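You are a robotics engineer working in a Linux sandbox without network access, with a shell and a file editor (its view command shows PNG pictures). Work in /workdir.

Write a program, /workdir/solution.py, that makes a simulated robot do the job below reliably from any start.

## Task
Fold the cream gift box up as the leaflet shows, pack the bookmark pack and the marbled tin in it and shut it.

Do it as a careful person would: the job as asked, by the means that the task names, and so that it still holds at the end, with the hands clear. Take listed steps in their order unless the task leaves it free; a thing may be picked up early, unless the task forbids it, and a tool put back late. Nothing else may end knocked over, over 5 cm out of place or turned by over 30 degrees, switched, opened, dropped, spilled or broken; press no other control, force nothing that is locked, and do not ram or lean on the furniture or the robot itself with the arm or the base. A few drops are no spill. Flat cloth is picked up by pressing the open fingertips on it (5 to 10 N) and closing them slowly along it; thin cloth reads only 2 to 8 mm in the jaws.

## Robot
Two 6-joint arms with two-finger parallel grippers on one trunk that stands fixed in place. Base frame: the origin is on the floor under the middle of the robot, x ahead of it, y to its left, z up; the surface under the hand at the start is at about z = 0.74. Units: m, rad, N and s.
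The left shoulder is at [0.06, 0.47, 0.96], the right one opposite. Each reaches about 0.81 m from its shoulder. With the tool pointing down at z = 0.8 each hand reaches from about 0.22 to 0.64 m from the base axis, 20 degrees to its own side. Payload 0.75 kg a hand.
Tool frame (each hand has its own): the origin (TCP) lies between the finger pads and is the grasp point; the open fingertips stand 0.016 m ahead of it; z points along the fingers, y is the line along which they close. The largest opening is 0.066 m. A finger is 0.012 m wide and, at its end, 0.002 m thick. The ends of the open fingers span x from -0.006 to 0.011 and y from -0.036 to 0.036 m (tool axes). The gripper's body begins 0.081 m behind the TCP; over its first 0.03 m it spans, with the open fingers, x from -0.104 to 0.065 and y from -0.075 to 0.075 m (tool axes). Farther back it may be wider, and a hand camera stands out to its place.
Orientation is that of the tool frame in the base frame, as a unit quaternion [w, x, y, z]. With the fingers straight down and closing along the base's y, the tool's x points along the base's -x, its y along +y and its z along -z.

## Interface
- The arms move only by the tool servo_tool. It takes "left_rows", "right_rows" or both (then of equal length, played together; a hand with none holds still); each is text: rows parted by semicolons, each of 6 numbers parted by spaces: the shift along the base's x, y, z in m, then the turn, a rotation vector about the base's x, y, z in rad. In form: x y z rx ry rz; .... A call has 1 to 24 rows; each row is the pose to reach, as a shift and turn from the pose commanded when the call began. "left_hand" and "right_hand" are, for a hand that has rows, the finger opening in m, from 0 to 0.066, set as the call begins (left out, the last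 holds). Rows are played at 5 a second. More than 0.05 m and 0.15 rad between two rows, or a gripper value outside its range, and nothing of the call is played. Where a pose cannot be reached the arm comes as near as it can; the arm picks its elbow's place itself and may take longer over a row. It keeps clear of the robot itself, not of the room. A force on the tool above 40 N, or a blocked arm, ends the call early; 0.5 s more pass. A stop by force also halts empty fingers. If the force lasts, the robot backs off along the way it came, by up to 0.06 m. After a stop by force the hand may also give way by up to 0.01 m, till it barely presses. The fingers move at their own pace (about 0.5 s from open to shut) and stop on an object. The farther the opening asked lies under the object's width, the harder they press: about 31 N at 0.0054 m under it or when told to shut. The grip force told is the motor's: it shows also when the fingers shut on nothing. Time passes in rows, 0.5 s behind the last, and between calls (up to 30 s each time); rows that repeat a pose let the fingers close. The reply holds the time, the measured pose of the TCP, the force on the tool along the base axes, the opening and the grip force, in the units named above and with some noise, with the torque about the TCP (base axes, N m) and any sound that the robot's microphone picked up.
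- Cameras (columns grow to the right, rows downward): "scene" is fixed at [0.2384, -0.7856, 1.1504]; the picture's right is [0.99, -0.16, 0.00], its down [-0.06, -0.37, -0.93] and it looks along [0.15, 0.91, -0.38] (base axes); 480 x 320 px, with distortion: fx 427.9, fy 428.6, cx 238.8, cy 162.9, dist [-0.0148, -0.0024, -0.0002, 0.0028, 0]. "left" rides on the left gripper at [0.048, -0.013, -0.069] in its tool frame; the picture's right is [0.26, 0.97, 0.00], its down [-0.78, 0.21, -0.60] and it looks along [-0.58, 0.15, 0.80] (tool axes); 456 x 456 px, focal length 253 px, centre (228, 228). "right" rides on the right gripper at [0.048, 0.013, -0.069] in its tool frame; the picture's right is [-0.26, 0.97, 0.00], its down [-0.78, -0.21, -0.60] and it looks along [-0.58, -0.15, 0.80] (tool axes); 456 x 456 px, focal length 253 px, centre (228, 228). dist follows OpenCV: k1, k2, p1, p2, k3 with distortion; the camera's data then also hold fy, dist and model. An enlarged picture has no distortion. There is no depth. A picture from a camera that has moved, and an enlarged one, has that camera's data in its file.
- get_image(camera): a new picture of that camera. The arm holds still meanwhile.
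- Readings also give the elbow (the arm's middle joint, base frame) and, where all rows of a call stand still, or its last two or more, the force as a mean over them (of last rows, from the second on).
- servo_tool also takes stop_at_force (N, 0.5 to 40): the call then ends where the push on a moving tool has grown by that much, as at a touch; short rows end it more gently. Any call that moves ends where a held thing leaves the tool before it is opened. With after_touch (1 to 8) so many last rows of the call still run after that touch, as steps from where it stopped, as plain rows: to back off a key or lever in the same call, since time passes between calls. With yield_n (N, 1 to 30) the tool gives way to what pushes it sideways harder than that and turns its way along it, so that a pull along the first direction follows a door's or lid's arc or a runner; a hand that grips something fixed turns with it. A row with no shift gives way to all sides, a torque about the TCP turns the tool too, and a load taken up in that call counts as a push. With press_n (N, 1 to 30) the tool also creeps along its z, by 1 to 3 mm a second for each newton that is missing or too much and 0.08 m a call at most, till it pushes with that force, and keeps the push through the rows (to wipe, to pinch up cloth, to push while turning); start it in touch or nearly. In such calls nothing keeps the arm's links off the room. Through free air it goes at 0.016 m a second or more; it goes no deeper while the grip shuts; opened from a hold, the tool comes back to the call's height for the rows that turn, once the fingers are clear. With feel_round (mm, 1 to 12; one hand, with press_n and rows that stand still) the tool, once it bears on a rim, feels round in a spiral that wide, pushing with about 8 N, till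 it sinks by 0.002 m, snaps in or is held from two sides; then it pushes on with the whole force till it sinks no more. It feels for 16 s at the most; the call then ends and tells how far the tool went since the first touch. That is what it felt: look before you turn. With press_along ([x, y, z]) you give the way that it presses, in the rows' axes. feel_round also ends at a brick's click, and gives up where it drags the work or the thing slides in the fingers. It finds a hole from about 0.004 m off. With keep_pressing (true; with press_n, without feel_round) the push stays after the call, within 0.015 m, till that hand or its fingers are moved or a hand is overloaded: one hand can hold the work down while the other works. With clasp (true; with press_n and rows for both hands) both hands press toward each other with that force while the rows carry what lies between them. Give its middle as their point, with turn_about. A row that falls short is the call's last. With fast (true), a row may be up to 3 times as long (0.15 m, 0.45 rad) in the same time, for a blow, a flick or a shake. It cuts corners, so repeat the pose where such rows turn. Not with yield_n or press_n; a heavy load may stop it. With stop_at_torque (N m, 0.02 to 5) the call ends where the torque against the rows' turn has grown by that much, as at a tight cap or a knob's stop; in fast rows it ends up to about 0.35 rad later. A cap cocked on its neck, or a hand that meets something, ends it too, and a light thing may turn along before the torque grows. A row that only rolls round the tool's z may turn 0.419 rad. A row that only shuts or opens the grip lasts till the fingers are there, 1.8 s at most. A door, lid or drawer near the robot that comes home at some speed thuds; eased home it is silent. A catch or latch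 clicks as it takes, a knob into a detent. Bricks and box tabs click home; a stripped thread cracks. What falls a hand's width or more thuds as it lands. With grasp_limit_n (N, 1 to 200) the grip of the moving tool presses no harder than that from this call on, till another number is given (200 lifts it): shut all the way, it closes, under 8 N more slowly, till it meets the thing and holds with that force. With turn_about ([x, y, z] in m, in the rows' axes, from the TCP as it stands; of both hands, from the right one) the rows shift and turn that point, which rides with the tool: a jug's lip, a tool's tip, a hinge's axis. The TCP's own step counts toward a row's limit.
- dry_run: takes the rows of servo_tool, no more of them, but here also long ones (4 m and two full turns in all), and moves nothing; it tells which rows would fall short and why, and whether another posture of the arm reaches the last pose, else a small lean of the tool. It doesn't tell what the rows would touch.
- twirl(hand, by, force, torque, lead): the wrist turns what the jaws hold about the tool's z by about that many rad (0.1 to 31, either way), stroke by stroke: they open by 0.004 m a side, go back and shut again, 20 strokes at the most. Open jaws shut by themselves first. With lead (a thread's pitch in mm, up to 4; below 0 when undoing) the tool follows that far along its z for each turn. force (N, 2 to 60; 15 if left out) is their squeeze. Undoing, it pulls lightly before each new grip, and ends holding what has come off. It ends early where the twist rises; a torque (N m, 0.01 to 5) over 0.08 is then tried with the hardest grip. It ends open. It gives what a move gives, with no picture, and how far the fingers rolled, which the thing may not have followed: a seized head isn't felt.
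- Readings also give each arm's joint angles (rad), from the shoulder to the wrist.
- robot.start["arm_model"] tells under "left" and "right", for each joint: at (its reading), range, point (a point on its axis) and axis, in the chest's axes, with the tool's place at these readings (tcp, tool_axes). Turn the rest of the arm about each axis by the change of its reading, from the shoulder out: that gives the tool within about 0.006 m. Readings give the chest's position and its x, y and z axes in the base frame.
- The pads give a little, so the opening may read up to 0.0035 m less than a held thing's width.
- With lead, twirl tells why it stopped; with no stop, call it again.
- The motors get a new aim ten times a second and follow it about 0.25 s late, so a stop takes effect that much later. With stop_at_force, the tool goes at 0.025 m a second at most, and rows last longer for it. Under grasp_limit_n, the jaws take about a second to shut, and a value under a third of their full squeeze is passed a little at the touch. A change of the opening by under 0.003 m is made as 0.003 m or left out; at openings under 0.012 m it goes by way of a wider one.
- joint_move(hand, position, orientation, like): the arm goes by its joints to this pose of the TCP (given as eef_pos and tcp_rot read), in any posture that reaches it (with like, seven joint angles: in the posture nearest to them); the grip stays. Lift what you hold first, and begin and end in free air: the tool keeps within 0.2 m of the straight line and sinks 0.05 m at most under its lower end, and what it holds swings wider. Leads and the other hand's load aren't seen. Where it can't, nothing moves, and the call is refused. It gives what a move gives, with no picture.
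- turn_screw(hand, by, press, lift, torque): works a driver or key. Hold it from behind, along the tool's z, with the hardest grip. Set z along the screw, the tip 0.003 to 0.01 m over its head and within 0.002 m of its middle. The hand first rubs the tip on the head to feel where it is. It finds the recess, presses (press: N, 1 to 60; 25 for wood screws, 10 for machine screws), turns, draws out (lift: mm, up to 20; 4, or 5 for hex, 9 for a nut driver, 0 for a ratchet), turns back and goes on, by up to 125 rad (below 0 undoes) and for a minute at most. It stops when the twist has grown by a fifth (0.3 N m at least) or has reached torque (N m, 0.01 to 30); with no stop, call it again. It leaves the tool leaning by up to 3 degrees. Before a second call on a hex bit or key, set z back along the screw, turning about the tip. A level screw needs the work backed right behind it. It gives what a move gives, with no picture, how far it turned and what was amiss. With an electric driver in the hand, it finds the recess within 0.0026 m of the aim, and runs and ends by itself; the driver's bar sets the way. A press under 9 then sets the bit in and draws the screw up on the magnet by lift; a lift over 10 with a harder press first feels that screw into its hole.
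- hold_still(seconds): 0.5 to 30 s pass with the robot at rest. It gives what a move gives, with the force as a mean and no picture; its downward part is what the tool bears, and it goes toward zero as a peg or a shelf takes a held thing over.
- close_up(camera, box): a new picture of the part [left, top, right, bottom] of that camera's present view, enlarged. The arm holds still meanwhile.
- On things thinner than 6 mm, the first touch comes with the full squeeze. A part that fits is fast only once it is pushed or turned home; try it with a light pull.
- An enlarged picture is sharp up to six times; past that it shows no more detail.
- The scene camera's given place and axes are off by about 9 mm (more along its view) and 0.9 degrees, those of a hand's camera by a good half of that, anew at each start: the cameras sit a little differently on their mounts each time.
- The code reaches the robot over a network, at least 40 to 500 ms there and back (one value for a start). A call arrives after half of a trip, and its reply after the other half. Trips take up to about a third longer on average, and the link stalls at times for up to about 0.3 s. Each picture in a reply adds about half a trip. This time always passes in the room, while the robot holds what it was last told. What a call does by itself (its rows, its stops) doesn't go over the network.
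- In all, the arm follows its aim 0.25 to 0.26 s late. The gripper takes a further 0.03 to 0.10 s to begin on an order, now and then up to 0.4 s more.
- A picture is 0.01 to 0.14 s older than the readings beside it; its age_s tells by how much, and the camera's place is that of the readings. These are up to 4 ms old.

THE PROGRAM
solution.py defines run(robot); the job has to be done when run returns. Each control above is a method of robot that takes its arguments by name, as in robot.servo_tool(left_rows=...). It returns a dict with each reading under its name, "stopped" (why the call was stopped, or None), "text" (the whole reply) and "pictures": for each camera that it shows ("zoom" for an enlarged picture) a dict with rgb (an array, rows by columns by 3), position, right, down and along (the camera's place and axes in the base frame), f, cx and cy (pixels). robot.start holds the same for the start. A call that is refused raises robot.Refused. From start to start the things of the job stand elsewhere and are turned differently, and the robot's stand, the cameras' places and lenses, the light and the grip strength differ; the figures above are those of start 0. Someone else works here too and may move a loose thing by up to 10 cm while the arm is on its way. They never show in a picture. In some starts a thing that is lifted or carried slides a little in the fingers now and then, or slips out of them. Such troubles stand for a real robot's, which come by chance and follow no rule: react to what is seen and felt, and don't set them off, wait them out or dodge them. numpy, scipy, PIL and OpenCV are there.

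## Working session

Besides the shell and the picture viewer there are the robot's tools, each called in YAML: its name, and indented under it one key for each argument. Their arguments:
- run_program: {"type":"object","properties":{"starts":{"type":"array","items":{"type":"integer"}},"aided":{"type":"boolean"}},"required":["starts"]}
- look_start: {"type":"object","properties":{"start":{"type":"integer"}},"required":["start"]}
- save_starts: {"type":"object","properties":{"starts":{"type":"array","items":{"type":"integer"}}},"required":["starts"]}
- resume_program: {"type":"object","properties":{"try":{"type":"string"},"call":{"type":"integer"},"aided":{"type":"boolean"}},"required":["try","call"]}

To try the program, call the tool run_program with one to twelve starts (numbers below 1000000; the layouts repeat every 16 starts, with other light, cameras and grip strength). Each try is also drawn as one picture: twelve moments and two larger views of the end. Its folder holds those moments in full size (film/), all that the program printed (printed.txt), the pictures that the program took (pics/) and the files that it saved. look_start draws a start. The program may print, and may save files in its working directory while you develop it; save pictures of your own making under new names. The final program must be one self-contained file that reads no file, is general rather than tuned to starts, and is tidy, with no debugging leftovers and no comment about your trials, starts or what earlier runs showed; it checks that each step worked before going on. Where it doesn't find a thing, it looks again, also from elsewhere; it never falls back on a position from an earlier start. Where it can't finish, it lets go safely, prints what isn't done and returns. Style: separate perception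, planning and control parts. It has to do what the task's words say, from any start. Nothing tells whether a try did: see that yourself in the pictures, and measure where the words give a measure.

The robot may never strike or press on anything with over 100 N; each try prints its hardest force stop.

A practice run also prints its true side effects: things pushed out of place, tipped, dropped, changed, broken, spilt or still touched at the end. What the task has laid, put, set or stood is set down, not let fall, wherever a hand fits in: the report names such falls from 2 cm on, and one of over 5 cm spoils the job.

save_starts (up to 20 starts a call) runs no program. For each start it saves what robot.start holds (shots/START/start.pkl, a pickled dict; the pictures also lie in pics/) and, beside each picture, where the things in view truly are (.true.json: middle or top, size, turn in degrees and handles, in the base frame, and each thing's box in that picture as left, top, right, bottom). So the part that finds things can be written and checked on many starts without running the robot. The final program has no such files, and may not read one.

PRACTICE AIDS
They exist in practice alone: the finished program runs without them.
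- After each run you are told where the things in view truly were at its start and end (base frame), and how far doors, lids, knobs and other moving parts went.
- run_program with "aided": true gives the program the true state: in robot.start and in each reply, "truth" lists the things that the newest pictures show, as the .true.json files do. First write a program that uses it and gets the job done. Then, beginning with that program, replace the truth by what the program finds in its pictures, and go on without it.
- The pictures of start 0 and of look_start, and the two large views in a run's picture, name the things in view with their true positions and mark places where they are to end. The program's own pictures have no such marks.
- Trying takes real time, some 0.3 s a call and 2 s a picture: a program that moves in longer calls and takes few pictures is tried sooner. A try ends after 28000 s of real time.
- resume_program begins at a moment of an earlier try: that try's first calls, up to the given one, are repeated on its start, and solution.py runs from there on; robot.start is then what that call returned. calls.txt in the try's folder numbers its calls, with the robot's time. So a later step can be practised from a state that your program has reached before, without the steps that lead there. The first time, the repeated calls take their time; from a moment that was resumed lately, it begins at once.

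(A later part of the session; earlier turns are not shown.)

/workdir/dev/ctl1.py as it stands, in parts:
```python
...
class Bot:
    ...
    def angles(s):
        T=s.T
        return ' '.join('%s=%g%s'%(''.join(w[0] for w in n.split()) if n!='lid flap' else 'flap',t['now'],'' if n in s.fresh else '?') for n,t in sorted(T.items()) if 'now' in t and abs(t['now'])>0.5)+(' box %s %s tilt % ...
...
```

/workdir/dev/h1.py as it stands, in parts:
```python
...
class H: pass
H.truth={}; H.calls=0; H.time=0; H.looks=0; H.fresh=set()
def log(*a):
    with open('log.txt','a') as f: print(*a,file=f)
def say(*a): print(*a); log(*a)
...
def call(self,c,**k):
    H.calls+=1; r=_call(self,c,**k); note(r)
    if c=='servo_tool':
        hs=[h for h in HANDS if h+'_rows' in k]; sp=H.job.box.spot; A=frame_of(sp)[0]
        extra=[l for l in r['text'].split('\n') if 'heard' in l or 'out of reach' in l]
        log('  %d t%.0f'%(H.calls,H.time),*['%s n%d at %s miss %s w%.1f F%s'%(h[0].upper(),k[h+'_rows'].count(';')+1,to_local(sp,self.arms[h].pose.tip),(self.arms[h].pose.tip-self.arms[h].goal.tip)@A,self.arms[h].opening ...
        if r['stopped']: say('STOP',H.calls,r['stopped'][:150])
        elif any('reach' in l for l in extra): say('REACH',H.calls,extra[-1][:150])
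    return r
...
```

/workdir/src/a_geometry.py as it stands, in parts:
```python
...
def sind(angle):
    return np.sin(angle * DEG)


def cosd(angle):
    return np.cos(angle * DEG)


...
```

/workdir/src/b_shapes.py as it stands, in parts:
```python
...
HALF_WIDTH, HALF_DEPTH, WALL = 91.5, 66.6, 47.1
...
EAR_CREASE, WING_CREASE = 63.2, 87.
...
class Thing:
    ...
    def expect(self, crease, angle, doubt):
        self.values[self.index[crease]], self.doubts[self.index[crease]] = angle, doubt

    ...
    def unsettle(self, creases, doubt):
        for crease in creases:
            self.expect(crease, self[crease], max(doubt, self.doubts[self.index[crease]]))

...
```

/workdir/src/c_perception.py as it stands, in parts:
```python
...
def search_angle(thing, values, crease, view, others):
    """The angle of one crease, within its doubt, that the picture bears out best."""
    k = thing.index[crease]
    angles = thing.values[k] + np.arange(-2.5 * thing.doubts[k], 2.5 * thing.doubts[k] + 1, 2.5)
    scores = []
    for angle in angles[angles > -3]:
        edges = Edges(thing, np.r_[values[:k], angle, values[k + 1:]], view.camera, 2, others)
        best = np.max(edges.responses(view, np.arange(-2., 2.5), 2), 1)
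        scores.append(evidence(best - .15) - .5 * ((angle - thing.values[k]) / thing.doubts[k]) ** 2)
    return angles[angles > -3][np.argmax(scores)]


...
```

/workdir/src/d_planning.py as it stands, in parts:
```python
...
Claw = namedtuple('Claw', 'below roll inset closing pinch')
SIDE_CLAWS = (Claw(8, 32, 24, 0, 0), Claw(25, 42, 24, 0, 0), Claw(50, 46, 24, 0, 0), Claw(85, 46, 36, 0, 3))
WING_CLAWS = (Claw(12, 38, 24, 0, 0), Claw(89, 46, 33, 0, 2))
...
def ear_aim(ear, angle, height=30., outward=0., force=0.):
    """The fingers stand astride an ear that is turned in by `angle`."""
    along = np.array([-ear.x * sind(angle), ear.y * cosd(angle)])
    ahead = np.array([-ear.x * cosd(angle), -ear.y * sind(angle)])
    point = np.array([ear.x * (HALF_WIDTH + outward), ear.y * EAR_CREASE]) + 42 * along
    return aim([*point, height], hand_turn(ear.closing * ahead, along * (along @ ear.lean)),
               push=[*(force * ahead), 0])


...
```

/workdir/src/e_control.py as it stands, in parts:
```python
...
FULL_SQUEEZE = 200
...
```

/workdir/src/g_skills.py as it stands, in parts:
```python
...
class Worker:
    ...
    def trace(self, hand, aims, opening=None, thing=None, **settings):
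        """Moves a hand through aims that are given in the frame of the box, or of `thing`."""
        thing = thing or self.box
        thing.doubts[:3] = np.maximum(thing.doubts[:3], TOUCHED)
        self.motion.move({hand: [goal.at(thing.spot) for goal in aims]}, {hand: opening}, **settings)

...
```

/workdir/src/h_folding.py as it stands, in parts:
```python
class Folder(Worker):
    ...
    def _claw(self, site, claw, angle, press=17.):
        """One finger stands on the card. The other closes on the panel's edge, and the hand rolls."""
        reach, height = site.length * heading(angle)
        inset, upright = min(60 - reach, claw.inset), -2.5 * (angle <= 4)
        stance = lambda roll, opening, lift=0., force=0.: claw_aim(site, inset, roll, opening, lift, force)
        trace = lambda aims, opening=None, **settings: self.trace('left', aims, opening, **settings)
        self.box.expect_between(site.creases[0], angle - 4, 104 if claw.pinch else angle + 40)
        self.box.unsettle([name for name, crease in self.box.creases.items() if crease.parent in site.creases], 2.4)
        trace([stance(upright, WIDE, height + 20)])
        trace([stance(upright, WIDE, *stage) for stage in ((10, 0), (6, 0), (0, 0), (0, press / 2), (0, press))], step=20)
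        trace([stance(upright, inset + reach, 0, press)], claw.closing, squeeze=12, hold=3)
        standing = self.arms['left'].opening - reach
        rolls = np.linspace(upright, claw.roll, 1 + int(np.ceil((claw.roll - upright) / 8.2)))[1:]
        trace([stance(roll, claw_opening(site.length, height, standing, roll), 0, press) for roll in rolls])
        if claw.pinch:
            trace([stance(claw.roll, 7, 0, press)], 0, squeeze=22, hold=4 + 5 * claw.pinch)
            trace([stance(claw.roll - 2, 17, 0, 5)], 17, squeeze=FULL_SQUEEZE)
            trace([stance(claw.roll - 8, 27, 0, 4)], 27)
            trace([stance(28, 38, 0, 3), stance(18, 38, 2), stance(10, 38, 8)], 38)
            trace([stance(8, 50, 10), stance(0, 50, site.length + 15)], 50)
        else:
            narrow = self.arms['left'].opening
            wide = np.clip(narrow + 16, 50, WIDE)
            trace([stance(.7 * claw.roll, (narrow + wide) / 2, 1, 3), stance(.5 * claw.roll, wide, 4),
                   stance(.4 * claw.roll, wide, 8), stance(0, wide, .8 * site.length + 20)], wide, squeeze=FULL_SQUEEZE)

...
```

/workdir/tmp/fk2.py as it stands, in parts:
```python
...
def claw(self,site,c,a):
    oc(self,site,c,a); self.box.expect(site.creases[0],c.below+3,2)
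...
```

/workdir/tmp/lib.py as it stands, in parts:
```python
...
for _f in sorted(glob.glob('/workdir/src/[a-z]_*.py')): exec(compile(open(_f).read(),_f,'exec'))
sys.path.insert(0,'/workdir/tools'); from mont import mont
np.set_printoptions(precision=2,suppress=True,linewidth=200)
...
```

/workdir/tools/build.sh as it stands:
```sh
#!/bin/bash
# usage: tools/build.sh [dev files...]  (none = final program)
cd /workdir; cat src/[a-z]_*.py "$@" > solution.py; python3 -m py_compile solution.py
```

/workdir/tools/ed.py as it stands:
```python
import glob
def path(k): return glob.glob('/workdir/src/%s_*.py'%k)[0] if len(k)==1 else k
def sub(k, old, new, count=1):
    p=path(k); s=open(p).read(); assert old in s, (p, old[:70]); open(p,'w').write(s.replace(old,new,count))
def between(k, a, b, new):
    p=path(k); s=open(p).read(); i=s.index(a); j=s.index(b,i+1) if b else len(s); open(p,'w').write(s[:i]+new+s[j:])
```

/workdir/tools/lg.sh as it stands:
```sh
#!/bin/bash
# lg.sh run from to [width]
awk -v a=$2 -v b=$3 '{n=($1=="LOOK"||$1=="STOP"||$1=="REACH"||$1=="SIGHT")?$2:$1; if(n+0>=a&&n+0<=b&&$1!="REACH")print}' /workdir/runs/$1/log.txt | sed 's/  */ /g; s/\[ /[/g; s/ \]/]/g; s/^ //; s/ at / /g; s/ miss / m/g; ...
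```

View /workdir/tmp/lv.png

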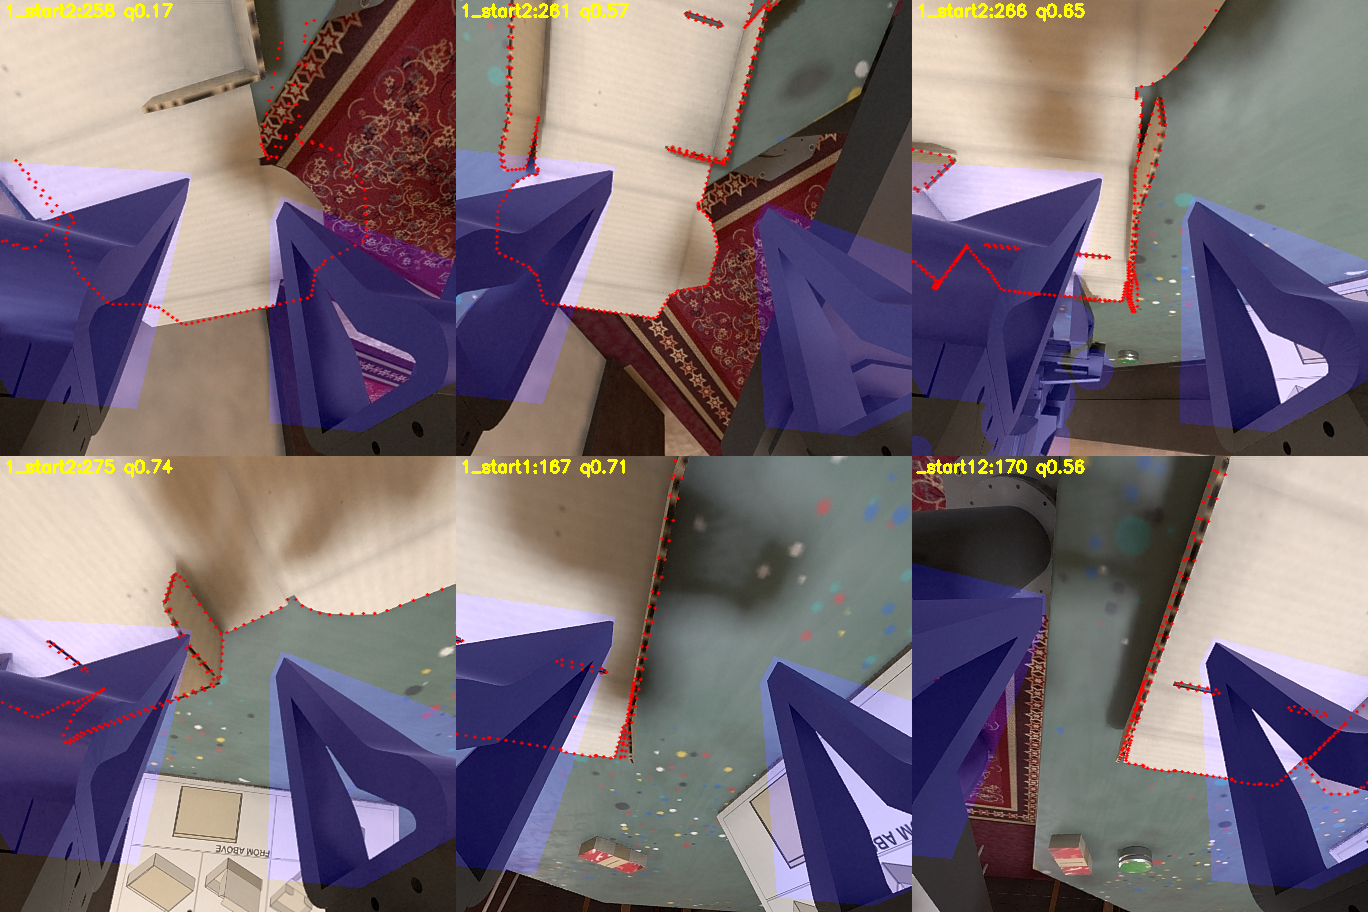

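```bash
cd /workdir; cat > tmp/p1.py <<'EOF'
import sys; sys.path.insert(0,'/workdir/tools')
from ed import *
sub('d',"Claw(85, 46, 36, 0, 3))","Claw(82, 46, 36, 17.5, 4))")
sub('d',"""    ahead = np.array([-ear.x * cosd(angle), -ear.y * sind(angle)])
    point = np.array([ear.x * (HALF_WIDTH + outward), ear.y * EAR_CREASE]) + 42 * along
""","""    ahead = np.array([-ear.x * cosd(max(angle, 0)), -ear.y * sind(max(angle, 0))])
    point = np.array([ear.x * (HALF_WIDTH + outward), ear.y * EAR_CREASE]) + 42 * along
""")
sub('h',"""        self.box.unsettle([name for name, crease in self.box.creases.items() if crease.parent in site.creases], 2.4)
""","""        for name, crease in self.box.creases.items():
            if crease.parent in site.creases:
                self.box.expect(name, self.box[name] - 7 * bool(claw.pinch), 2.4 + 3 * bool(claw.pinch))
""")
sub('h',"""            trace([stance(claw.roll, 7, 0, press)], 0, squeeze=22, hold=4 + 5 * claw.pinch)
            trace([stance(claw.roll - 2, 17, 0, 5)], 17, squeeze=FULL_SQUEEZE)
""","""            trace([stance(claw.roll, max(7, claw.closing), 0, press)], claw.closing, squeeze=22, hold=4 + 5 * claw.pinch)
            if claw.closing < 14:
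                trace([stance(claw.roll - 2, 17, 0, 5)], 17)
""")
sub('h',"""trace([stance(claw.roll - 8, 27, 0, 4)], 27)""","""trace([stance(claw.roll - 8, 27, 0, 4)], 27, squeeze=FULL_SQUEEZE)""")
sub('c',"""    for angle in angles[angles > -3]:""","""    for angle in angles:""")
sub('c',"""    return angles[angles > -3][np.argmax(scores)]""","""    return angles[np.argmax(scores)]""")
sub('dev/h1.py',"elif any('reach' in l for l in extra): say('REACH',H.calls,extra[-1][:150])","elif any('reach' in l for l in extra): H.nr+=1; (say if H.nr<3 else log)('REACH',H.calls,extra[-1][:5],extra[-1][62:130])")
sub('dev/h1.py',"H.truth={};","H.truth={}; H.nr=0;")
sub('dev/h1.py',"say('STOP',H.calls,r['stopped'][:150])","say('STOP',H.calls,r['stopped'][11:80])")
EOF
python3 tmp/p1.py; tools/build.sh dev/h1.py; grep -n "STEP 3" runs/061_start*/log.txt; cat > tools/res.sh <<'EOF'
#!/bin/bash
# res.sh run step [UNTIL] [TRIES] [CHEAT] -> writes conf, prints call number
n=$(grep "== STEP $2 " /workdir/runs/$1/log.txt | tail -1 | awk '{print $NF}')
echo "RESUME=('$1',$2); UNTIL=${3:-12}; TRIES=${4:-1}; CHEAT=${5:-True}; LOUD=False" > /workdir/dev/conf.py; echo "try $1 call $n"
EOF
chmod +x tools/res.sh; echo "RESUME=None; UNTIL=12; TRIES=1; CHEAT=True; LOUD=False" > dev/conf.py
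```

```text
runs/061_start1/log.txt:86:== STEP 3 fold the sides up call 84
runs/061_start10/log.txt:135:== STEP 3 fold the sides up call 133
runs/061_start12/log.txt:82:== STEP 3 fold the sides up call 80
runs/061_start2/log.txt:139:== STEP 3 fold the sides up call 137
```

run_program:
  starts: [12,1,10]
  aided: true

```text
start 12: the program ran to its end; ended at 499 s after 326 calls; force stops 0; side effects: none; picture: runs/062_start12/film.png
truly, at the start (base frame, m): cream gift box middle [0.387, 0.029, 0.741], turned 2.0 degrees; bookmark pack middle [0.295, -0.261, 0.749], turned -161.0 degrees; cream gift box inside top [0.387, 0.031, 0.743], turned 2.0 degrees; marbled tin middle [0.39, -0.251, 0.75], turned 44.0 degrees; cream gift box back wall middle [0.384, 0.119, 0.741], turned to -0.0 degrees (shut 90.0, open 0.0); cream gift box left back ear middle [0.269, 0.115, 0.741], turned to 0.0 degrees (shut 90.0, open 0.0); cream gift box left side middle [0.272, 0.026, 0.741], turned to 0.0 degrees (shut 90.0, open 0.0); cream gift box lid middle [0.382, 0.204, 0.741], turned to -0.0 degrees (shut 90.0, open 0.0); cream gift box left lid wing middle [0.277, 0.204, 0.741], turned to 0.0 degrees (shut 90.0, open 0.0); cream gift box front wall middle [0.389, -0.061, 0.741], turned to -0.0 degrees (shut 90.0, open 0.0); cream gift box right back ear middle [0.499, 0.122, 0.741], turned to 0.0 degrees (shut 90.0, open 0.0); cream gift box left front ear middle [0.274, -0.067, 0.741], turned to -0.0 degrees (shut 90.0, open 0.0); cream gift box right side middle [0.502, 0.032, 0.741], turned to 0.0 degrees (shut 90.0, open 0.0); cream gift box inner wall middle [0.391, -0.115, 0.741], turned to 0.0 degrees (shut 90.0, open 0.0); cream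 gift box wall top middle [0.39, -0.088, 0.741], turned to -0.0 degrees (shut 90.0, open 0.0); cream gift box right lid wing middle [0.486, 0.21, 0.741], turned to 0.0 degrees (shut 90.0, open 0.0)
truly, at the end (base frame, m): cream gift box middle [0.402, -0.012, 0.742], turned 2.0 degrees; bookmark pack middle [0.295, -0.261, 0.749], turned -161.0 degrees; cream gift box inside top [0.402, -0.011, 0.743], turned 2.0 degrees; marbled tin middle [0.39, -0.251, 0.75], turned 44.0 degrees; cream gift box lid flap middle [0.392, 0.243, 0.742], turned to 0.1 degrees (shut 90.0, open 0.0); cream gift box left lid wing middle [0.291, 0.161, 0.742], turned to 0.4 degrees (shut 90.0, open 0.0); cream gift box lid middle [0.395, 0.163, 0.741], turned to 0.1 degrees (shut 90.0, open 0.0); cream gift box wall top middle [0.406, -0.109, 0.781], turned to 53.0 degrees (shut 90.0, open 0.0); cream gift box inner wall middle [0.405, -0.087, 0.793], turned to 53.8 degrees (shut 90.0, open 0.0); cream gift box left front ear middle [0.34, -0.082, 0.768], turned to 82.3 degrees (shut 90.0, open 0.0); cream gift box front wall middle [0.406, -0.094, 0.76], turned to 49.7 degrees (shut 90.0, open 0.0); cream gift box left back ear middle [0.332, 0.053, 0.768], turned to 79.3 degrees (shut 90.0, open 0.0); cream gift box right lid wing middle [0.499, 0.17, 0.742], turned to 0.3 degrees (shut 90.0, open 0.0); cream gift box back wall middle [0.399, 0.078, 0.742], turned to -0.1 degrees (shut 90.0, open 0.0); cream gift box right front ear middle [0.469, -0.076, 0.767], turned to 84.0 degrees (shut 90.0, open 0.0); cream gift box right back ear middle [0.466, 0.057, 0.767], turned to 82.6 degrees (shut 90.0, open 0.0)
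truly, parts that move: cream gift box back wall turns from 90 (shut) to 0 (open) degrees: -0 at the start, -1.1 to 0.8 on the way, -0.1 at the end; cream gift box left back ear turns from 90 (shut) to 0 (open) degrees: 0 at the start, -24.3 to 162.2 on the way, 79.3 at the end; cream gift box left side turns from 90 (shut) to 0 (open) degrees: 0 at the start, 0 to 144.9 on the way, 84.2 at the end; cream gift box lid turns from 90 (shut) to 0 (open) degrees: -0 at the start, -0.3 to 0.9 on the way, 0.1 at the end; cream gift box left lid wing turns from 90 (shut) to 0 (open) degrees: 0 at the start, 0 to 0.4 on the way, 0.4 at the end; cream gift box front wall turns from 90 (shut) to 0 (open) degrees: -0 at the start, -0.5 to 91.9 on the way, 49.7 at the end; cream gift box right back ear turns from 90 (shut) to 0 (open) degrees: 0 at the start, -42.8 to 157.6 on the way, 82.6 at the end; cream gift box left front ear turns from 90 (shut) to 0 (open) degrees: -0 at the start, -24.3 to 135.4 on the way, 82.3 at the end
0 things @0-48 t71 [386.2  30.    1.9] 
1 room @48-48 t71 [386.2  30.    1.9] 
2 ready @48-81 t126 [392.4 115.6   3.1] 
3 up @81-164 t244 [385.3 118.    2.7] ns=84 nfe=-8 nbe=-8 fs=87 ffe=-19 fbe=-19
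4 wall @164-184 t268 [387.7 140.6   2.1] ri=8 ns=84 nfe=-8 nbe=-8 fs=87 ffe=-19 fbe=-19
STOP 193 row 4 (left hand): the held thing left the tool; the commanded pose i
STOP 196 row 6 (left hand): the held thing left the tool; the commanded pose i
STOP 209 row 7 (left hand): the held thing left the tool; the commanded pose i
5 in @184-217 t328 [388.  144.3   1.9] ri=8 ns=84 nbe=91 fs=85 ffe=-18 fbe=88
STOP 267 row 1 (right hand): the held thing left the tool; the commanded pose 
STOP 270 row 7 (right hand): the held thing left the tool; the commanded pose 
6 in @217-278 t416 [404.4   6.5   2.5] ri=8 ns=81 nfe=75 nbe=90 fs=84 ffe=68 fbe=87
STOP 295 row 2 (right hand): the held thing left the tool; the commanded pose 
Trouble: the box cannot be made out
FAILED 7 lock the front wall @ 326 the box cannot be made out fr=50 ri=53 in=54 nfe=82 nbe=79 ffe=84 fbe=83

start 1: the program ran to its end; ended at 865 s after 491 calls; force stops 0; side effects: none; picture: runs/062_start1/film.png
truly, at the start (base frame, m): cream gift box middle [0.377, 0.007, 0.741], turned -35.0 degrees; bookmark pack middle [0.484, -0.275, 0.749], turned 56.0 degrees; cream gift box inside top [0.378, 0.009, 0.743], turned -35.0 degrees; marbled tin middle [0.303, -0.23, 0.75], turned -14.0 degrees; cream gift box left side middle [0.283, 0.074, 0.741], turned to 0.0 degrees (shut 90.0, open 0.0); cream gift box back wall middle [0.429, 0.081, 0.741], turned to -0.0 degrees (shut 90.0, open 0.0); cream gift box left back ear middle [0.335, 0.147, 0.741], turned to 0.0 degrees (shut 90.0, open 0.0); cream gift box front wall middle [0.325, -0.067, 0.741], turned to -0.0 degrees (shut 90.0, open 0.0); cream gift box wall top middle [0.309, -0.089, 0.741], turned to -0.0 degrees (shut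 90.0, open 0.0); cream gift box lid middle [0.478, 0.15, 0.741], turned to -0.0 degrees (shut 90.0, open 0.0); cream gift box left lid wing middle [0.395, 0.213, 0.741], turned to 0.0 degrees (shut 90.0, open 0.0); cream gift box right side middle [0.471, -0.059, 0.741], turned to 0.0 degrees (shut 90.0, open 0.0); cream gift box inner wall middle [0.294, -0.11, 0.741], turned to 0.0 degrees (shut 90.0, open 0.0); cream gift box right back ear middle [0.523, 0.014, 0.741], turned to 0.0 degrees (shut 90.0, open 0.0); cream gift box right front ear middle [0.418, -0.135, 0.741], turned to -0.0 degrees (shut 90.0, open 0.0); cream gift box right lid wing middle [0.565, 0.092, 0.741], turned to 0.0 degrees (shut 90.0, open 0.0)
truly, at the end (base frame, m): cream gift box middle [0.377, -0.127, 0.741], turned -3.0 degrees; bookmark pack middle [0.348, -0.121, 0.752], turned 87.0 degrees; cream gift box inside top [0.377, -0.126, 0.743], turned -3.0 degrees; marbled tin middle [0.433, -0.125, 0.753], turned -12.0 degrees; cream gift box wall top middle [0.373, -0.191, 0.789], turned to 80.6 degrees (shut 90.0, open 0.0); cream gift box front wall middle [0.373, -0.194, 0.765], turned to 89.5 degrees (shut 90.0, open 0.0); cream gift box inner wall middle [0.373, -0.187, 0.766], turned to 98.4 degrees (shut 90.0, open 0.0); cream gift box lid flap middle [0.389, 0.074, 0.864], turned to 52.1 degrees (shut 90.0, open 0.0); cream gift box left side middle [0.285, -0.122, 0.765], turned to 88.7 degrees (shut 90.0, open 0.0); cream gift box right side middle [0.468, -0.133, 0.765], turned to 91.6 degrees (shut 90.0, open 0.0); cream gift box left back ear middle [0.315, -0.061, 0.766], turned to 91.3 degrees (shut 90.0, open 0.0); cream gift box left lid wing middle [0.298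, 0.022, 0.823], turned to 90.0 degrees (shut 90.0, open 0.0); cream gift box right back ear middle [0.445, -0.068, 0.764], turned to 91.3 degrees (shut 90.0, open 0.0); cream gift box lid middle [0.386, 0.025, 0.808], turned to 0.6 degrees (shut 90.0, open 0.0); cream gift box back wall middle [0.382, -0.042, 0.756], turned to 37.2 degrees (shut 90.0, open 0.0); cream gift box right lid wing middle [0.472, 0.012, 0.823], turned to 90.8 degrees (shut 90.0, open 0.0)
truly, parts that move: cream gift box left side turns from 90 (shut) to 0 (open) degrees: 0 at the start, 0 to 147.2 on the way, 88.7 at the end; cream gift box back wall turns from 90 (shut) to 0 (open) degrees: -0 at the start, -0.7 to 83.2 on the way, 37.2 at the end; cream gift box left back ear turns from 90 (shut) to 0 (open) degrees: 0 at the start, -29.7 to 161.7 on the way, 91.3 at the end; cream gift box front wall turns from 90 (shut) to 0 (open) degrees: -0 at the start, -0.2 to 91.8 on the way, 89.5 at the end; cream gift box wall top turns from 90 (shut) to 0 (open) degrees: -0 at the start, -0.2 to 88.3 on the way, 80.6 at the end; cream gift box lid turns from 90 (shut) to 0 (open) degrees: -0 at the start, -0.2 to 4.6 on the way, 0.6 at the end; cream gift box left lid wing turns from 90 (shut) to 0 (open) degrees: 0 at the start, 0 to 162.4 on the way, 90 at the end; cream gift box right side turns from 90 (shut) to 0 (open) degrees: 0 at the start, 0 to 146.6 on the way, 91.6 at the end
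0 things @0-47 t80 [375.9   7.2 -35.1] 
1 room @47-47 t80 [375.9   7.2 -35.1] 
2 ready @47-84 t151 [388.8 131.7  -3.4] 
STOP 155 row 2 (left hand): the held thing left the tool; the commanded pose i
3 up @84-162 t282 [384.  134.4  -2.6] ns=85 nfe=-12 nbe=-12 fs=85 ffe=-10 fbe=-10
4 wall @162-175 t303 [381.9 142.   -3.1] ri=9 ns=85 nfe=-12 nbe=-12 fs=85 ffe=-10 fbe=-10
STOP 186 row 4 (left hand): the held thing left the tool; the commanded pose i
STOP 197 row 3 (left hand): the held thing left the tool; the commanded pose i
STOP 200 row 5 (left hand): the held thing left the tool; the commanded pose i
5 in @175-208 t370 [376.9 144.1  -1.9] ri=9 ns=86 nbe=90 fs=85 ffe=-10 fbe=89
6 in @208-258 t458 [396.1  12.1  -1.2] ri=9 ns=84 nfe=74 nbe=90 fs=85 ffe=73 fbe=88
STOP 275 row 2 (right hand): the held thing left the tool; the commanded pose 
7 wall @258-293 t519 [394.   14.8  -1.3] fr=90 ri=80 in=98 ns=89 nbe=80 fs=89 fbe=82
8 up @293-360 t627 [386.7   7.   -2.5] fr=90 ri=80 in=98 fl=50 ns=89 nbe=80 nw=91 fs=89 fbe=82 fw=91
9 wall @360-406 t712 [388.8   8.3  -2.3] fr=90 ri=81 in=98 ba=36 fl=50 ns=89 nbe=91 nw=90 fs=92 ffe=90 fbe=92
REACH 443 right  13 (row 13: the arm would meet the robot's body; short by 0.057 m a
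REACH 444 right  1 (row 1: the arm would meet the robot's body; short by 0.106 m and
10 box @406-449 t798 [389.4   9.   -2.8] fr=90 ri=81 in=98 ba=36 fl=50 ns=89 nbe=91 nw=90 ffe=90 fbe=92 fw=91
11 box @449-485 t855 [ 376.1 -128.4   -3.2] fr=90 ri=81 in=98 ba=37 fl=52 ns=89 nbe=91 nw=90 fs=92 fbe=91 fw=91

start 10: the program ran to its end; ended at 318 s after 171 calls; force stops 1, the hardest at 40 N; side effects: keepsake is still touched; picture: runs/062_start10/film.png
truly, at the start (base frame, m): cream gift box middle [0.504, 0.131, 0.741], turned 164.0 degrees; bookmark pack middle [0.597, -0.312, 0.749], turned -127.0 degrees; cream gift box inside top [0.504, 0.129, 0.743], turned 164.0 degrees; marbled tin middle [0.619, -0.211, 0.75], turned 50.0 degrees; cream gift box right side middle [0.394, 0.163, 0.741], turned to 0.0 degrees (shut 90.0, open 0.0); cream gift box right back ear middle [0.369, 0.077, 0.741], turned to 0.0 degrees (shut 90.0, open 0.0); cream gift box right front ear middle [0.42, 0.252, 0.741], turned to -0.0 degrees (shut 90.0, open 0.0); cream gift box right lid wing middle [0.354, -0.011, 0.741], turned to 0.0 degrees (shut 90.0, open 0.0); cream gift box back wall middle [0.479, 0.044, 0.741], turned to -0.0 degrees (shut 90.0, open 0.0); cream gift box front wall middle [0.53, 0.218, 0.741], turned to -0.0 degrees (shut 90.0, open 0.0); cream gift box lid middle [0.456, -0.037, 0.741], turned to -0.0 degrees (shut 90.0, open 0.0); cream gift box wall top middle [0.537, 0.243, 0.741], turned to -0.0 degrees (shut 90.0, open 0.0); cream gift box inner wall middle [0.544, 0.269, 0.741], turned to 0.0 degrees (shut 90.0, open 0.0); cream gift box lid flap middle [0.433, -0.115, 0.741], turned to 0.0 degrees (shut 90.0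, open 0.0); cream gift box left side middle [0.615, 0.099, 0.741], turned to 0.0 degrees (shut 90.0, open 0.0); cream gift box left back ear middle [0.59, 0.013, 0.741], turned to 0.0 degrees (shut 90.0, open 0.0)
truly, at the end (base frame, m): cream gift box middle [0.335, 0.33, 0.991], turned 94.0 degrees; bookmark pack middle [0.597, -0.312, 0.749], turned -127.0 degrees; cream gift box inside top [0.333, 0.329, 0.992], turned 94.0 degrees; marbled tin middle [0.619, -0.211, 0.75], turned 50.0 degrees; cream gift box left side middle [0.338, 0.268, 0.913], turned to 76.7 degrees (shut 90.0, open 0.0); cream gift box left front ear middle [0.43, 0.268, 0.916], turned to -0.8 degrees (shut 90.0, open 0.0); cream gift box left back ear middle [0.248, 0.269, 0.91], turned to -0.8 degrees (shut 90.0, open 0.0); cream gift box front wall middle [0.425, 0.329, 0.994], turned to 0.2 degrees (shut 90.0, open 0.0); cream gift box back wall middle [0.245, 0.331, 0.988], turned to -1.4 degrees (shut 90.0, open 0.0); cream gift box wall top middle [0.452, 0.329, 0.995], turned to 0.0 degrees (shut 90.0, open 0.0); cream gift box inner wall middle [0.479, 0.329, 0.996], turned to -0.1 degrees (shut 90.0, open 0.0); cream gift box right side middle [0.332, 0.378, 1.096], turned to 0.4 degrees (shut 90.0, open 0.0); cream gift box left lid wing middle [0.16, 0.289, 0.889], turned to 0.6 degrees (shut 90.0, open 0.0); cream gift box lid middle [0.16, 0.333, 0.984], turned to -0.5 degrees (shut 90.0, open 0.0); cream gift box right front ear middle [0.424, 0.378, 1.099], turned to 0.2 degrees (shut 90.0, open 0.0); cream gift box right back ear middle [0.242, 0.378, 1.093], turned to 0.3 degrees (shut 90.0, open 0.0)
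truly, parts that move: cream gift box right side turns from 90 (shut) to 0 (open) degrees: 0 at the start, 0 to 0.4 on the way, 0.4 at the end; cream gift box right back ear turns from 90 (shut) to 0 (open) degrees: 0 at the start, 0 to 0.4 on the way, 0.3 at the end; cream gift box right front ear turns from 90 (shut) to 0 (open) degrees: -0 at the start, -0 to 0.3 on the way, 0.2 at the end; cream gift box right lid wing turns from 90 (shut) to 0 (open) degrees: 0 at the start, 0 to 0.6 on the way, 0.6 at the end; cream gift box back wall turns from 90 (shut) to 0 (open) degrees: -0 at the start, -1.4 to 0.2 on the way, -1.4 at the end; cream gift box front wall turns from 90 (shut) to 0 (open) degrees: -0 at the start, -0.1 to 0.4 on the way, 0.2 at the end; cream gift box lid turns from 90 (shut) to 0 (open) degrees: -0 at the start, -0.5 to -0 on the way, -0.5 at the end; cream gift box wall top turns from 90 (shut) to 0 (open) degrees: -0 at the start, -0 to 0.2 on the way, 0 at the end
0 things @0-47 t85 [497.9 130.3 163.9] 
1 room @47-47 t85 [497.9 130.3 163.9] 
2 ready @47-123 t237 [442.1 148.3   3.5] 
STOP 163 row 2 (left hand): the held thing left the tool; the commanded pose i
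REACH 164 left  1 (row 1: joint 2 at its end (1 is at the shoulder); short by 0.018 
STOP 165 row 1 (left hand): the force on the tool passed its limit at 40 N (th
Trouble: stopped in row 1 (left hand): the force on the tool passed its limit at 40 N (the readings are from after the stop); the commanded pose is now the measured one
FAILED 3 fold the sides up @ 171 stopped in row 1 (left hand): the force on the tool passed its limit at 40 N (the readings are from after the stop); the commanded pose is now the measured one ns=77
```

```bash
cd /workdir; tools/lg.sh 062_start10 123 168 170 | grep -v '^[0-9]* t[0-9]* . n[23] ' | tail -32; grep "^REACH\|OOR\|out of reach" runs/062_start10/log.txt | cut -c1-400 | tail -2
```

```text
128 t247 L n5 [-111.4 0.4 -0.4] m[0.3 0.4 -1.4] w66.1 F[2. -2. 21.] | 
129 t248 L n4 [-109.2 0.9 -0.3] m[-0.5 0.9 -1.5] w60.2 F[-0. -1. 18.] | 
130 t250 L n5 [-103.1 4.6 14.7] m[0.1 4.6 -4.2] w47.0 F[-1. -1. 14.] | ns=9
131 t252 L n6 [-110.6 -2. 61.6] m[-0.4 -2. 1.3] w63.0 F[7. -7. -4.] | ns=9
LOOK 134 l box ok=1 q=0.73 n=114 tries=1 cpu0.5 spot [443.3 149.1 3.8] d[0.4 1.3 0.5] bias [-0.1 -0. 0.] err [-5.2 -0.4 -0.2] ns=14/9~3
136 t260 L n5 [-112.1 1.1 0.7] m[-1. 1.1 -1.8] w65.8 F[4. -3. 21.] | ns=9
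137 t262 L n4 [-108.7 1.5 0.9] m[-0.7 1.5 -1.6] w58.8 F[-0. -0. 18.] | ns=10
138 t264 L n6 [-102.4 2.5 19.2] m[-4.5 2.5 -2.6] w48.7 F[-6. 3. 18.] | ns=60
139 t266 L n8 [-110.9 -3. 61.1] m[-0.4 -3. 0.8] w65.0 F[7. -9. -4.] | ns=26
LOOK 142 l box ok=1 q=0.67 n=96 tries=1 cpu0.5 spot [451.4 148.3 4.8] d[8.1 -0.7 1.1] bias [-0.6 0.1 -0.6] err [-6.6 1.1 -0.2] ns=28/26~1
143 t271 L n1 [-107.5 3.3 40.8] m[-0.7 3.3 -2.6] w65.0 F[-5. 5. 3.] | ns=26
144 t273 L n6 [-106.9 2.4 0.3] m[-0.1 2.4 -2.2] w65.0 F[-0. -1. 21.] | ns=26
145 t275 L n4 [-103.7 2.7 0.3] m[0.1 2.7 -2.2] w57.1 F[0. -3. 16.] | ns=26
146 t277 L n6 [-91. 3.8 17.1] m[-1.5 3.8 -3.1] w40.3 F[-5. 2. 18.] | ns=92
147 t279 L n8 [-101.6 -2.2 61.2] m[0.4 -2.2 0.9] w56.0 F[6. -7. -4.] | ns=42
LOOK 150 l box ok=1 q=0.83 n=95 tries=1 cpu0.5 spot [457.1 144.9 5.3] d[5.7 -3.4 0.5] bias [-0.4 0.3 -0.4] err [-6.9 1.2 0.1] ns=44/42~1
151 t284 L n1 [-99.9 3.3 53.3] m[0.6 3.3 -1.] w66.1 F[-5. 6. 2.] | ns=42
152 t287 L n7 [-99.4 2.1 0.2] m[1.1 2.1 -2.3] w66.1 F[1. 0. 20.] | ns=42
153 t288 L n4 [-94.8 2.7 0.5] m[2.1 2.7 -2.] w53.2 F[0. -0. 16.] | ns=49
154 t290 L n6 [-77.8 4.6 9.] m[-1. 4.6 -4.6] w19.9 F[-2. 1. 15.] | ns=130
155 t293 L n8 [-92.4 -2.8 61.4] m[0.1 -2.8 1.1] w49.8 F[7. -8. -4.] | ns=67
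LOOK 158 l box ok=1 q=0.78 n=100 tries=1 cpu0.5 spot [460.5 142.5 5.] d[3.4 -2.4 -0.3] bias [-0.2 0.2 -0.4] err [-6.5 0.5 -0.1] ns=68/67~1
159 t298 L n1 [-87.5 3.2 63.7] m[1. 3.2 -2.1] w65.8 F[-5. 7. 2.] | ns=67
160 t300 L n7 [-87.1 1.6 0.4] m[1.4 1.6 -2.1] w66.1 F[1. -2. 19.] | ns=67
161 t302 L n4 [-81.7 2.5 0.3] m[1.2 2.5 -2.2] w51.0 F[1. -1. 16.] | ns=69
162 t304 L n6 [-67.6 3.3 10.7] m[-4.3 3.3 -1.3] w22.4 F[-7. 4. 20.] | ns=138 nfe=-5 nbe=-5
163 t306 L n24 [-70.8 3.4 10.2] m[-9.2 3.4 0.] w15.4 F[6. -3. 4.] | ns=142 nfe=-14 nbe=-14
STOP 163 row 2 (left hand): the held thing left the tool; the commanded pose i
164 t307 L n24 [-70. 2.5 10.8] m[-8.4 2.5 0.6] w16.0 F[1. -0. 10.] | ns=138 nfe=-4 nbe=-4 left OOR: row 1 (row 1: joint 2 its end (1 is the shoulder); short by 0.018 m an
165 t308 L n1 [-70.9 2.2 11.9] m[-4.7 2.2 -0.1] w23.0 F[-12. 7. 3.] | ns=131
STOP 165 row 1 (left hand): the force on the tool passed its limit 40 N (th
168 t314 L n7 [-117.3 137.2 217.5] m[1.5 -1.2 -4.5] w66.1 F[6. -4. 1.] | ns=77
  164 t307 L n24 at [-70.    2.5  10.8] miss [-8.4  2.5  0.6] w16.0 F[ 1. -0. 10.] | ns=138 nfe=-4 nbe=-4 left hand out of reach, approached as far as the arm can: row 1 (row 1: joint 2 at its end (1 is at the shoulder); short by 0.018 m and 0.035 rad)
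REACH 164 left  1 (row 1: joint 2 at its end (1 is at the shoulder); short by 0.018 
```

```bash
cd /workdir; for r in 062_start12 062_start1; do tools/lg.sh $r 81 165 120 | grep -E 's=1[2-6][0-9]|STOP'; done; tools/lg.sh 062_start12 278 330 150 | grep -v '^[0-9]* t[0-9]* . n3 .*w6[56]'| head -48
```

```text
112 t170 L n6 [-67.2 2.6 10.3] m[-2. 2.6 0.4] w20.3 F[-4. 1. 23.] | ns=140 nfe=-10 nbe=-10
113 t176 L n24 [-66.5 2.6 10.] m[-1.1 2.6 -0.3] w18.3 F[2. -2. 21.] | ns=145 nfe=-24 nbe=-24
114 t176 L n1 [-66.5 2.6 10.] m[-1.1 2.6 -0.3] w18.3 F[2. -3. 20.] | ns=145 nfe=-24 nbe=-24
115 t178 L n1 [-70.4 2.5 12.] m[-0.4 2.5 -0.1] w26.1 F[7. -5. 11.] | ns=127 nfe=-8 nbe=-8
148 t221 L n6 [78. 15.5 12.9] m[-6.5 0.5 -5.2] w25.0 F[1. -1. 17.] | ns=84 nfe=-8 nbe=-8 fs=120
156 t232 L n6 [62. 14.3 12.6] m[-0.3 -0.7 1.7] w24.6 F[4. -6. 18.] | ns=84 nfe=-8 nbe=-8 fs=138 ffe=-5 fbe=-5
157 t237 L n24 [59.6 14.3 10.4] m[-2. -0.7 0.2] w18.3 F[3. -7. 19.] | ns=84 nfe=-8 nbe=-8 fs=150 ffe=-42 fbe=-42
158 t238 L n1 [59.5 14.4 10.4] m[-2.1 -0.6 0.1] w18.3 F[3. -7. 18.] | ns=84 nfe=-8 nbe=-8 fs=150 ffe=-43 fbe=-43
159 t239 L n1 [63.5 14.7 12.4] m[-2.6 -0.3 0.4] w26.5 F[-2. 2. 10.] | ns=84 nfe=-8 nbe=-8 fs=133 ffe=-19 fbe=-19
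115 t203 L n6 [-67.4 3.1 10.2] m[-3.3 3.1 0.3] w20.8 F[-10. 7. 25.] | ns=142 nfe=-13 nbe=-13
116 t208 L n24 [-66.5 3.3 9.1] m[-2.1 3.3 -1.1] w18.2 F[-1. -0. 20.] | ns=147 nfe=-29 nbe=-29
117 t210 L n1 [-66.5 3.2 9.1] m[-2.1 3.2 -1.1] w18.2 F[-1. 1. 20.] | ns=147 nfe=-30 nbe=-30
118 t211 L n1 [-70.3 2.9 11.3] m[-1.4 2.9 -0.7] w26.2 F[6. -4. 10.] | ns=129 nfe=-12 nbe=-12
146 t255 L n6 [77.4 11.7 12.6] m[-7.1 -3.3 -5.6] w23.5 F[3. -4. 14.] | ns=86 nfe=-12 nbe=-12 fs=120
154 t268 L n6 [61.7 11.7 12.4] m[0.2 -3.3 2.3] w21.5 F[5. -2. 17.] | ns=85 nfe=-12 nbe=-12 fs=141 ffe=-11 fbe=-11
155 t270 L n24 [62.8 12.1 14.1] m[1.3 -2.9 3.9] w18.4 F[-0. 2. 2.] | ns=85 nfe=-12 nbe=-12 fs=140 ffe=-15 fbe=-15
STOP 155 row 2 (left hand): the held thing left the tool; the commanded pose i
156 t276 L n24 [61.7 12.7 10.7] m[0.1 -2.3 0.4] w17.9 F[4. -2. 22.] | ns=85 nfe=-12 nbe=-12 fs=147 ffe=-28 fbe=-28
157 t277 L n1 [64.5 13.6 12.1] m[-1.7 -1.4 0.1] w26.2 F[-1. 1. 13.] | ns=85 nfe=-12 nbe=-12 fs=130 ffe=-10 fbe=-10
279 t417 R n5 [1.1 -151.3 101.5] m[1.1 -1.3 -0.5] w65.5 F[10. 5. -5.] | ri=8 ns=81 nfe=75 nbe=90 fs=84 ffe=68 fbe=87
LOOK 281 r box ok=1 q=0.81 n=136 tries=1 cpu0.3 spot [403.5 6.8 2.4] d[-0.9 0.3 -0.2] bias [0.4 -0.1 -0.2] err [0.9 -0.4 0.5] ri=7/8~1 ns=82/81~1 nfe=
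282 t420 R n5 [-2.4 -179.9 60.] m[-2.4 0.8 0.] w0.0 F[1. 1. 4.] | ri=8 ns=81 nfe=75 nbe=90 fs=84 ffe=68 fbe=87
283 t421 R n3 [-2.8 -180.3 37.9] m[-2.8 0.5 -0.1] w0.0 F[0. -1. 4.] | ri=8 ns=81 nfe=75 nbe=90 fs=84 ffe=68 fbe=87
284 t424 L n10 [-3.9 6.5 38.4] m[-3.9 1.5 -0.6] w59.7 F[-2. 4. 4.] | ri=8 ns=81 nfe=75 nbe=90 fs=84 ffe=68 fbe=87
285 t425 L n3 [-0.7 4.8 18.9] m[-0.7 -0.2 1.9] w59.7 F[-6. 7. 4.] | ri=8 ns=81 nfe=75 nbe=90 fs=84 ffe=68 fbe=87
286 t427 L n4 [0.1 2.6 6.7] m[0.1 -2.4 1.7] w59.7 F[-2. 5. 17.] | ri=8 ns=82 nfe=75 nbe=85 fs=84 ffe=68 fbe=85
287 t429 R n9 [-2. -152.4 34.9] m[-2. -3. -1.9] w0.0 F[-4. -6. -5.] | fr=8 ri=22 in=10 ns=82 nfe=75 nbe=85 fs=84 ffe=68 fbe=85
288 t431 R n6 [-1.3 -102.7 68.9] m[-1.3 -1.4 -0.9] w43.7 F[-8. -8. 4.] | fr=58 ri=33 in=11 ns=78 nfe=80 nbe=85 fs=75 ffe=78 fbe=85
289 t432 R n4 [0.2 -70.4 70.4] m[0.2 0.7 -0.1] w43.7 F[-8. -7. 4.] | fr=83 ri=28 in=9 ns=77 nfe=88 nbe=85 fs=74 ffe=87 fbe=85
290 t433 R n2 [0.3 -56. 66.8] m[0.3 2.8 3.2] w43.7 F[-8. -7. 5.] | fr=92 ri=32 in=11 ns=77 nfe=98 nbe=85 fs=76 ffe=99 fbe=85
291 t434 R n2 [0.1 -52.9 48.6] m[0.1 0.4 -0.3] w44.1 F[-6. -5. 6.] | fr=86 ri=53 in=34 ns=82 nfe=91 nbe=85 fs=82 ffe=91 fbe=85
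292 t436 L n5 [0.2 94.4 84.3] m[0.2 -0.6 -0.7] w59.7 F[6. -6. -5.] | fr=85 ri=55 in=34 ns=82 nfe=90 nbe=79 fs=82 ffe=90 fbe=83
293 t437 R n2 [0. -54. 40.6] m[0. -1.2 -1.4] w44.1 F[-7. -7. 6.] | fr=85 ri=72 in=35 ns=86 nfe=89 nbe=79 fs=86 ffe=89 fbe=83
294 t438 R n3 [-0.1 -53.9 34.] m[-0.1 -1.5 -1.6] w39.0 F[-9. -10. 5.] | fr=88 ri=87 in=34 ns=89 nfe=90 nbe=79 fs=89 ffe=90 fbe=83
295 t440 R n2 [0.4 -55. 27.7] m[0.4 1. 6.2] w26.5 F[8. 9. 2.] | fr=90 ri=98 in=42 ns=90 nfe=90 nbe=79 fs=90 ffe=90 fbe=83
STOP 295 row 2 (right hand): the held thing left the tool; the commanded pose 
296 t440 R n1 [0.7 -55.3 25.] m[0.7 0.7 3.5] w26.5 F[-10. -10. 10.] | fr=90 ri=98 in=46 ns=90 nfe=90 nbe=79 fs=90 ffe=90 fbe=83
297 t442 R n7 [1.8 -56.7 23.5] m[1.8 6.6 6.3] w17.9 F[1. 1. 16.] | fr=89 ri=94 in=66 ns=90 nfe=90 nbe=79 fs=90 ffe=90 fbe=83
298 t444 R n4 [2.3 -57.4 23.] m[2.3 5.8 6.4] w11.3 F[1. 1. 18.] | fr=89 ri=72 in=100 ns=89 nfe=90 nbe=79 fs=90 ffe=90 fbe=83
299 t445 R n4 [2.4 -57.6 22.2] m[2.4 5.7 4.8] w11.7 F[-8. -7. 14.] | fr=90 ri=70 in=104 ns=89 nfe=90 nbe=79 fs=90 ffe=90 fbe=83
300 t447 R n4 [-0.5 -64.5 13.2] m[-0.5 -1.3 -3.8] w24.2 F[12. 13. -6.] | fr=88 ri=77 in=84 ns=89 nfe=90 nbe=79 fs=90 ffe=90 fbe=83
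301 t448 R n3 [-0.8 -64.7 84.] m[-0.8 -1.5 -4.3] w24.2 F[1. 1. -6.] | fr=88 ri=76 in=83 ns=89 nfe=89 nbe=79 fs=90 ffe=90 fbe=83
302 t450 R n7 [-0.6 -62.8 81.5] m[-0.6 -0.8 -3.5] w60.1 F[11. 12. -3.] | fr=50 ri=53 in=54 ns=84 nfe=82 nbe=79 fs=86 ffe=84 fbe=83
303 t451 R n3 [-0.4 -61.7 62.4] m[-0.4 0.3 -0.6] w60.1 F[2. 2. 4.] | fr=49 ri=54 in=55 ns=84 nfe=82 nbe=79 fs=86 ffe=84 fbe=83
304 t453 R n4 [-0.2 -59. 51.6] m[-0.2 3. 0.6] w60.1 F[2. 2. 16.] | fr=50 ri=57 in=66 ns=90 nfe=88 nbe=79 fs=90 ffe=88 fbe=83
305 t458 R n24 [-0.5 -59.2 50.9] m[-0.5 2.8 -0.1] w60.1 F[6. 8. 26.] | fr=51 ri=50 in=74 ns=91 nfe=88 nbe=79 fs=91 ffe=88 fbe=83
306 t459 R n2 [-0.5 -59.3 50.9] m[-0.5 2.7 -0.1] w60.1 F[6. 6. 25.] | fr=51 ri=50 in=74 ns=91 nfe=88 nbe=79 fs=91 ffe=88 fbe=83
307 t460 R n3 [-1. -64.1 70.1] m[-1. -2.1 -3.5] w60.1 F[0. 0. -7.] | fr=50 ri=53 in=54 ns=84 nfe=82 nbe=79 fs=86 ffe=84 fbe=83
308 t462 R n6 [-14.5 -60.8 228.] m[-0.8 -1.3 -3.6] w65.9 F[1. 0. -7.] | ri=53 in=54 ns=84 nbe=79 fs=86 ffe=84 fbe=83
LOOK 310 r box ok=0 q=0.48 n=298 tries=2 cpu2.0 spot [402.6 -7.9 2.2] d[-0.9 -14.7 -0.1] bias [0.4 -0.1 -0.2] err [0.1 4.6 0.1] ri=90/53~5 in=90/54~5 
311 t468 R n5 [-137.9 -128.6 238.7] m[-0.8 3.1 1.9] w65.9 F[2. 7. 0.] | in=54 ns=84 nfe=82 nbe=79 fs=86 ffe=84 fbe=83
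LOOK 313 r box ok=0 q=0.36 n=388 tries=3 cpu2.6 spot [403. -40.8 2.7] d[-0.5 -47.5 0.3] bias [0.4 -0.1 -0.2] err [0.5 -28.3 0.5] in=54/54~2 ns=84/84~1
314 t477 R n24 [-31. -207.4 237.7] m[-12.9 1.3 -3.2] w65.9 F[-0. 0. 4.] | in=54 ns=84 nfe=82 nbe=79 fs=86 ffe=84 fbe=83
315 t477 R n1 [-16.4 -210.6 239.3] m[1.6 -2. -1.6] w65.9 F[1. 0. 3.] | in=54 ns=84 nfe=82 nbe=79 fs=86 ffe=84 fbe=83
LOOK 317 r box ok=1 q=0.57 n=353 tries=1 cpu0.4 spot [402.5 -9. 2.5] d[-1. -15.8 0.1] bias [0.1 1.1 -0.3] err [-0.1 3.5 0.3] in=54/54~2 ns=84/84~1 nfe
318 t482 R n10 [-194. -300.3 147.8] m[-251.7 -206.1 -215.3] w65.9 F[4. 2. 0.] | in=54 ns=84 nfe=82 nbe=79 fs=86 ffe=84 fbe=83
319 t485 R n10 [46.7 -105.2 345.6] m[-11. -11. 4.5] w65.9 F[-15. -7. -8.] | in=54 ns=84 nfe=82 nbe=79 fs=86 ffe=84 fbe=83
LOOK 320 r box ok=0 q=0.43 n=273 tries=3 cpu2.7 spot [403.8 -38.2 2.7] d[1.3 -29.2 0.2] bias [0.1 1.1 -0.3] err [1.3 -25.7 0.5] in=54/54~2 ns=84/84~1 
321 t488 L n2 [0.3 111.1 93.8] m[-0.4 0.4 -2.5] w65.5 F[-1. -0. -6.] | in=54 ns=84 nfe=82 nbe=79 fs=86 ffe=84 fbe=83
322 t491 R n9 [-191.9 -294.8 150.] m[-249.6 -200.6 -203.] w65.9 F[7. 3. -0.] | in=54 ns=84 nfe=82 nbe=79 fs=86 ffe=84 fbe=83
323 t493 L n9 [-60.1 281.9 220.6] m[0.1 -0. -1.4] w65.5 F[7. -6. 0.] | fr=50 ri=53 in=54 ns=84 nfe=82 nbe=79 fbe=83
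325 t497 R n9 [-82.5 -258.1 227.6] m[1.4 -0.6 5.6] w65.9 F[7. 4. 2.] | fr=50 ri=53 in=54 nfe=82 nbe=79 ffe=84 fbe=83
```

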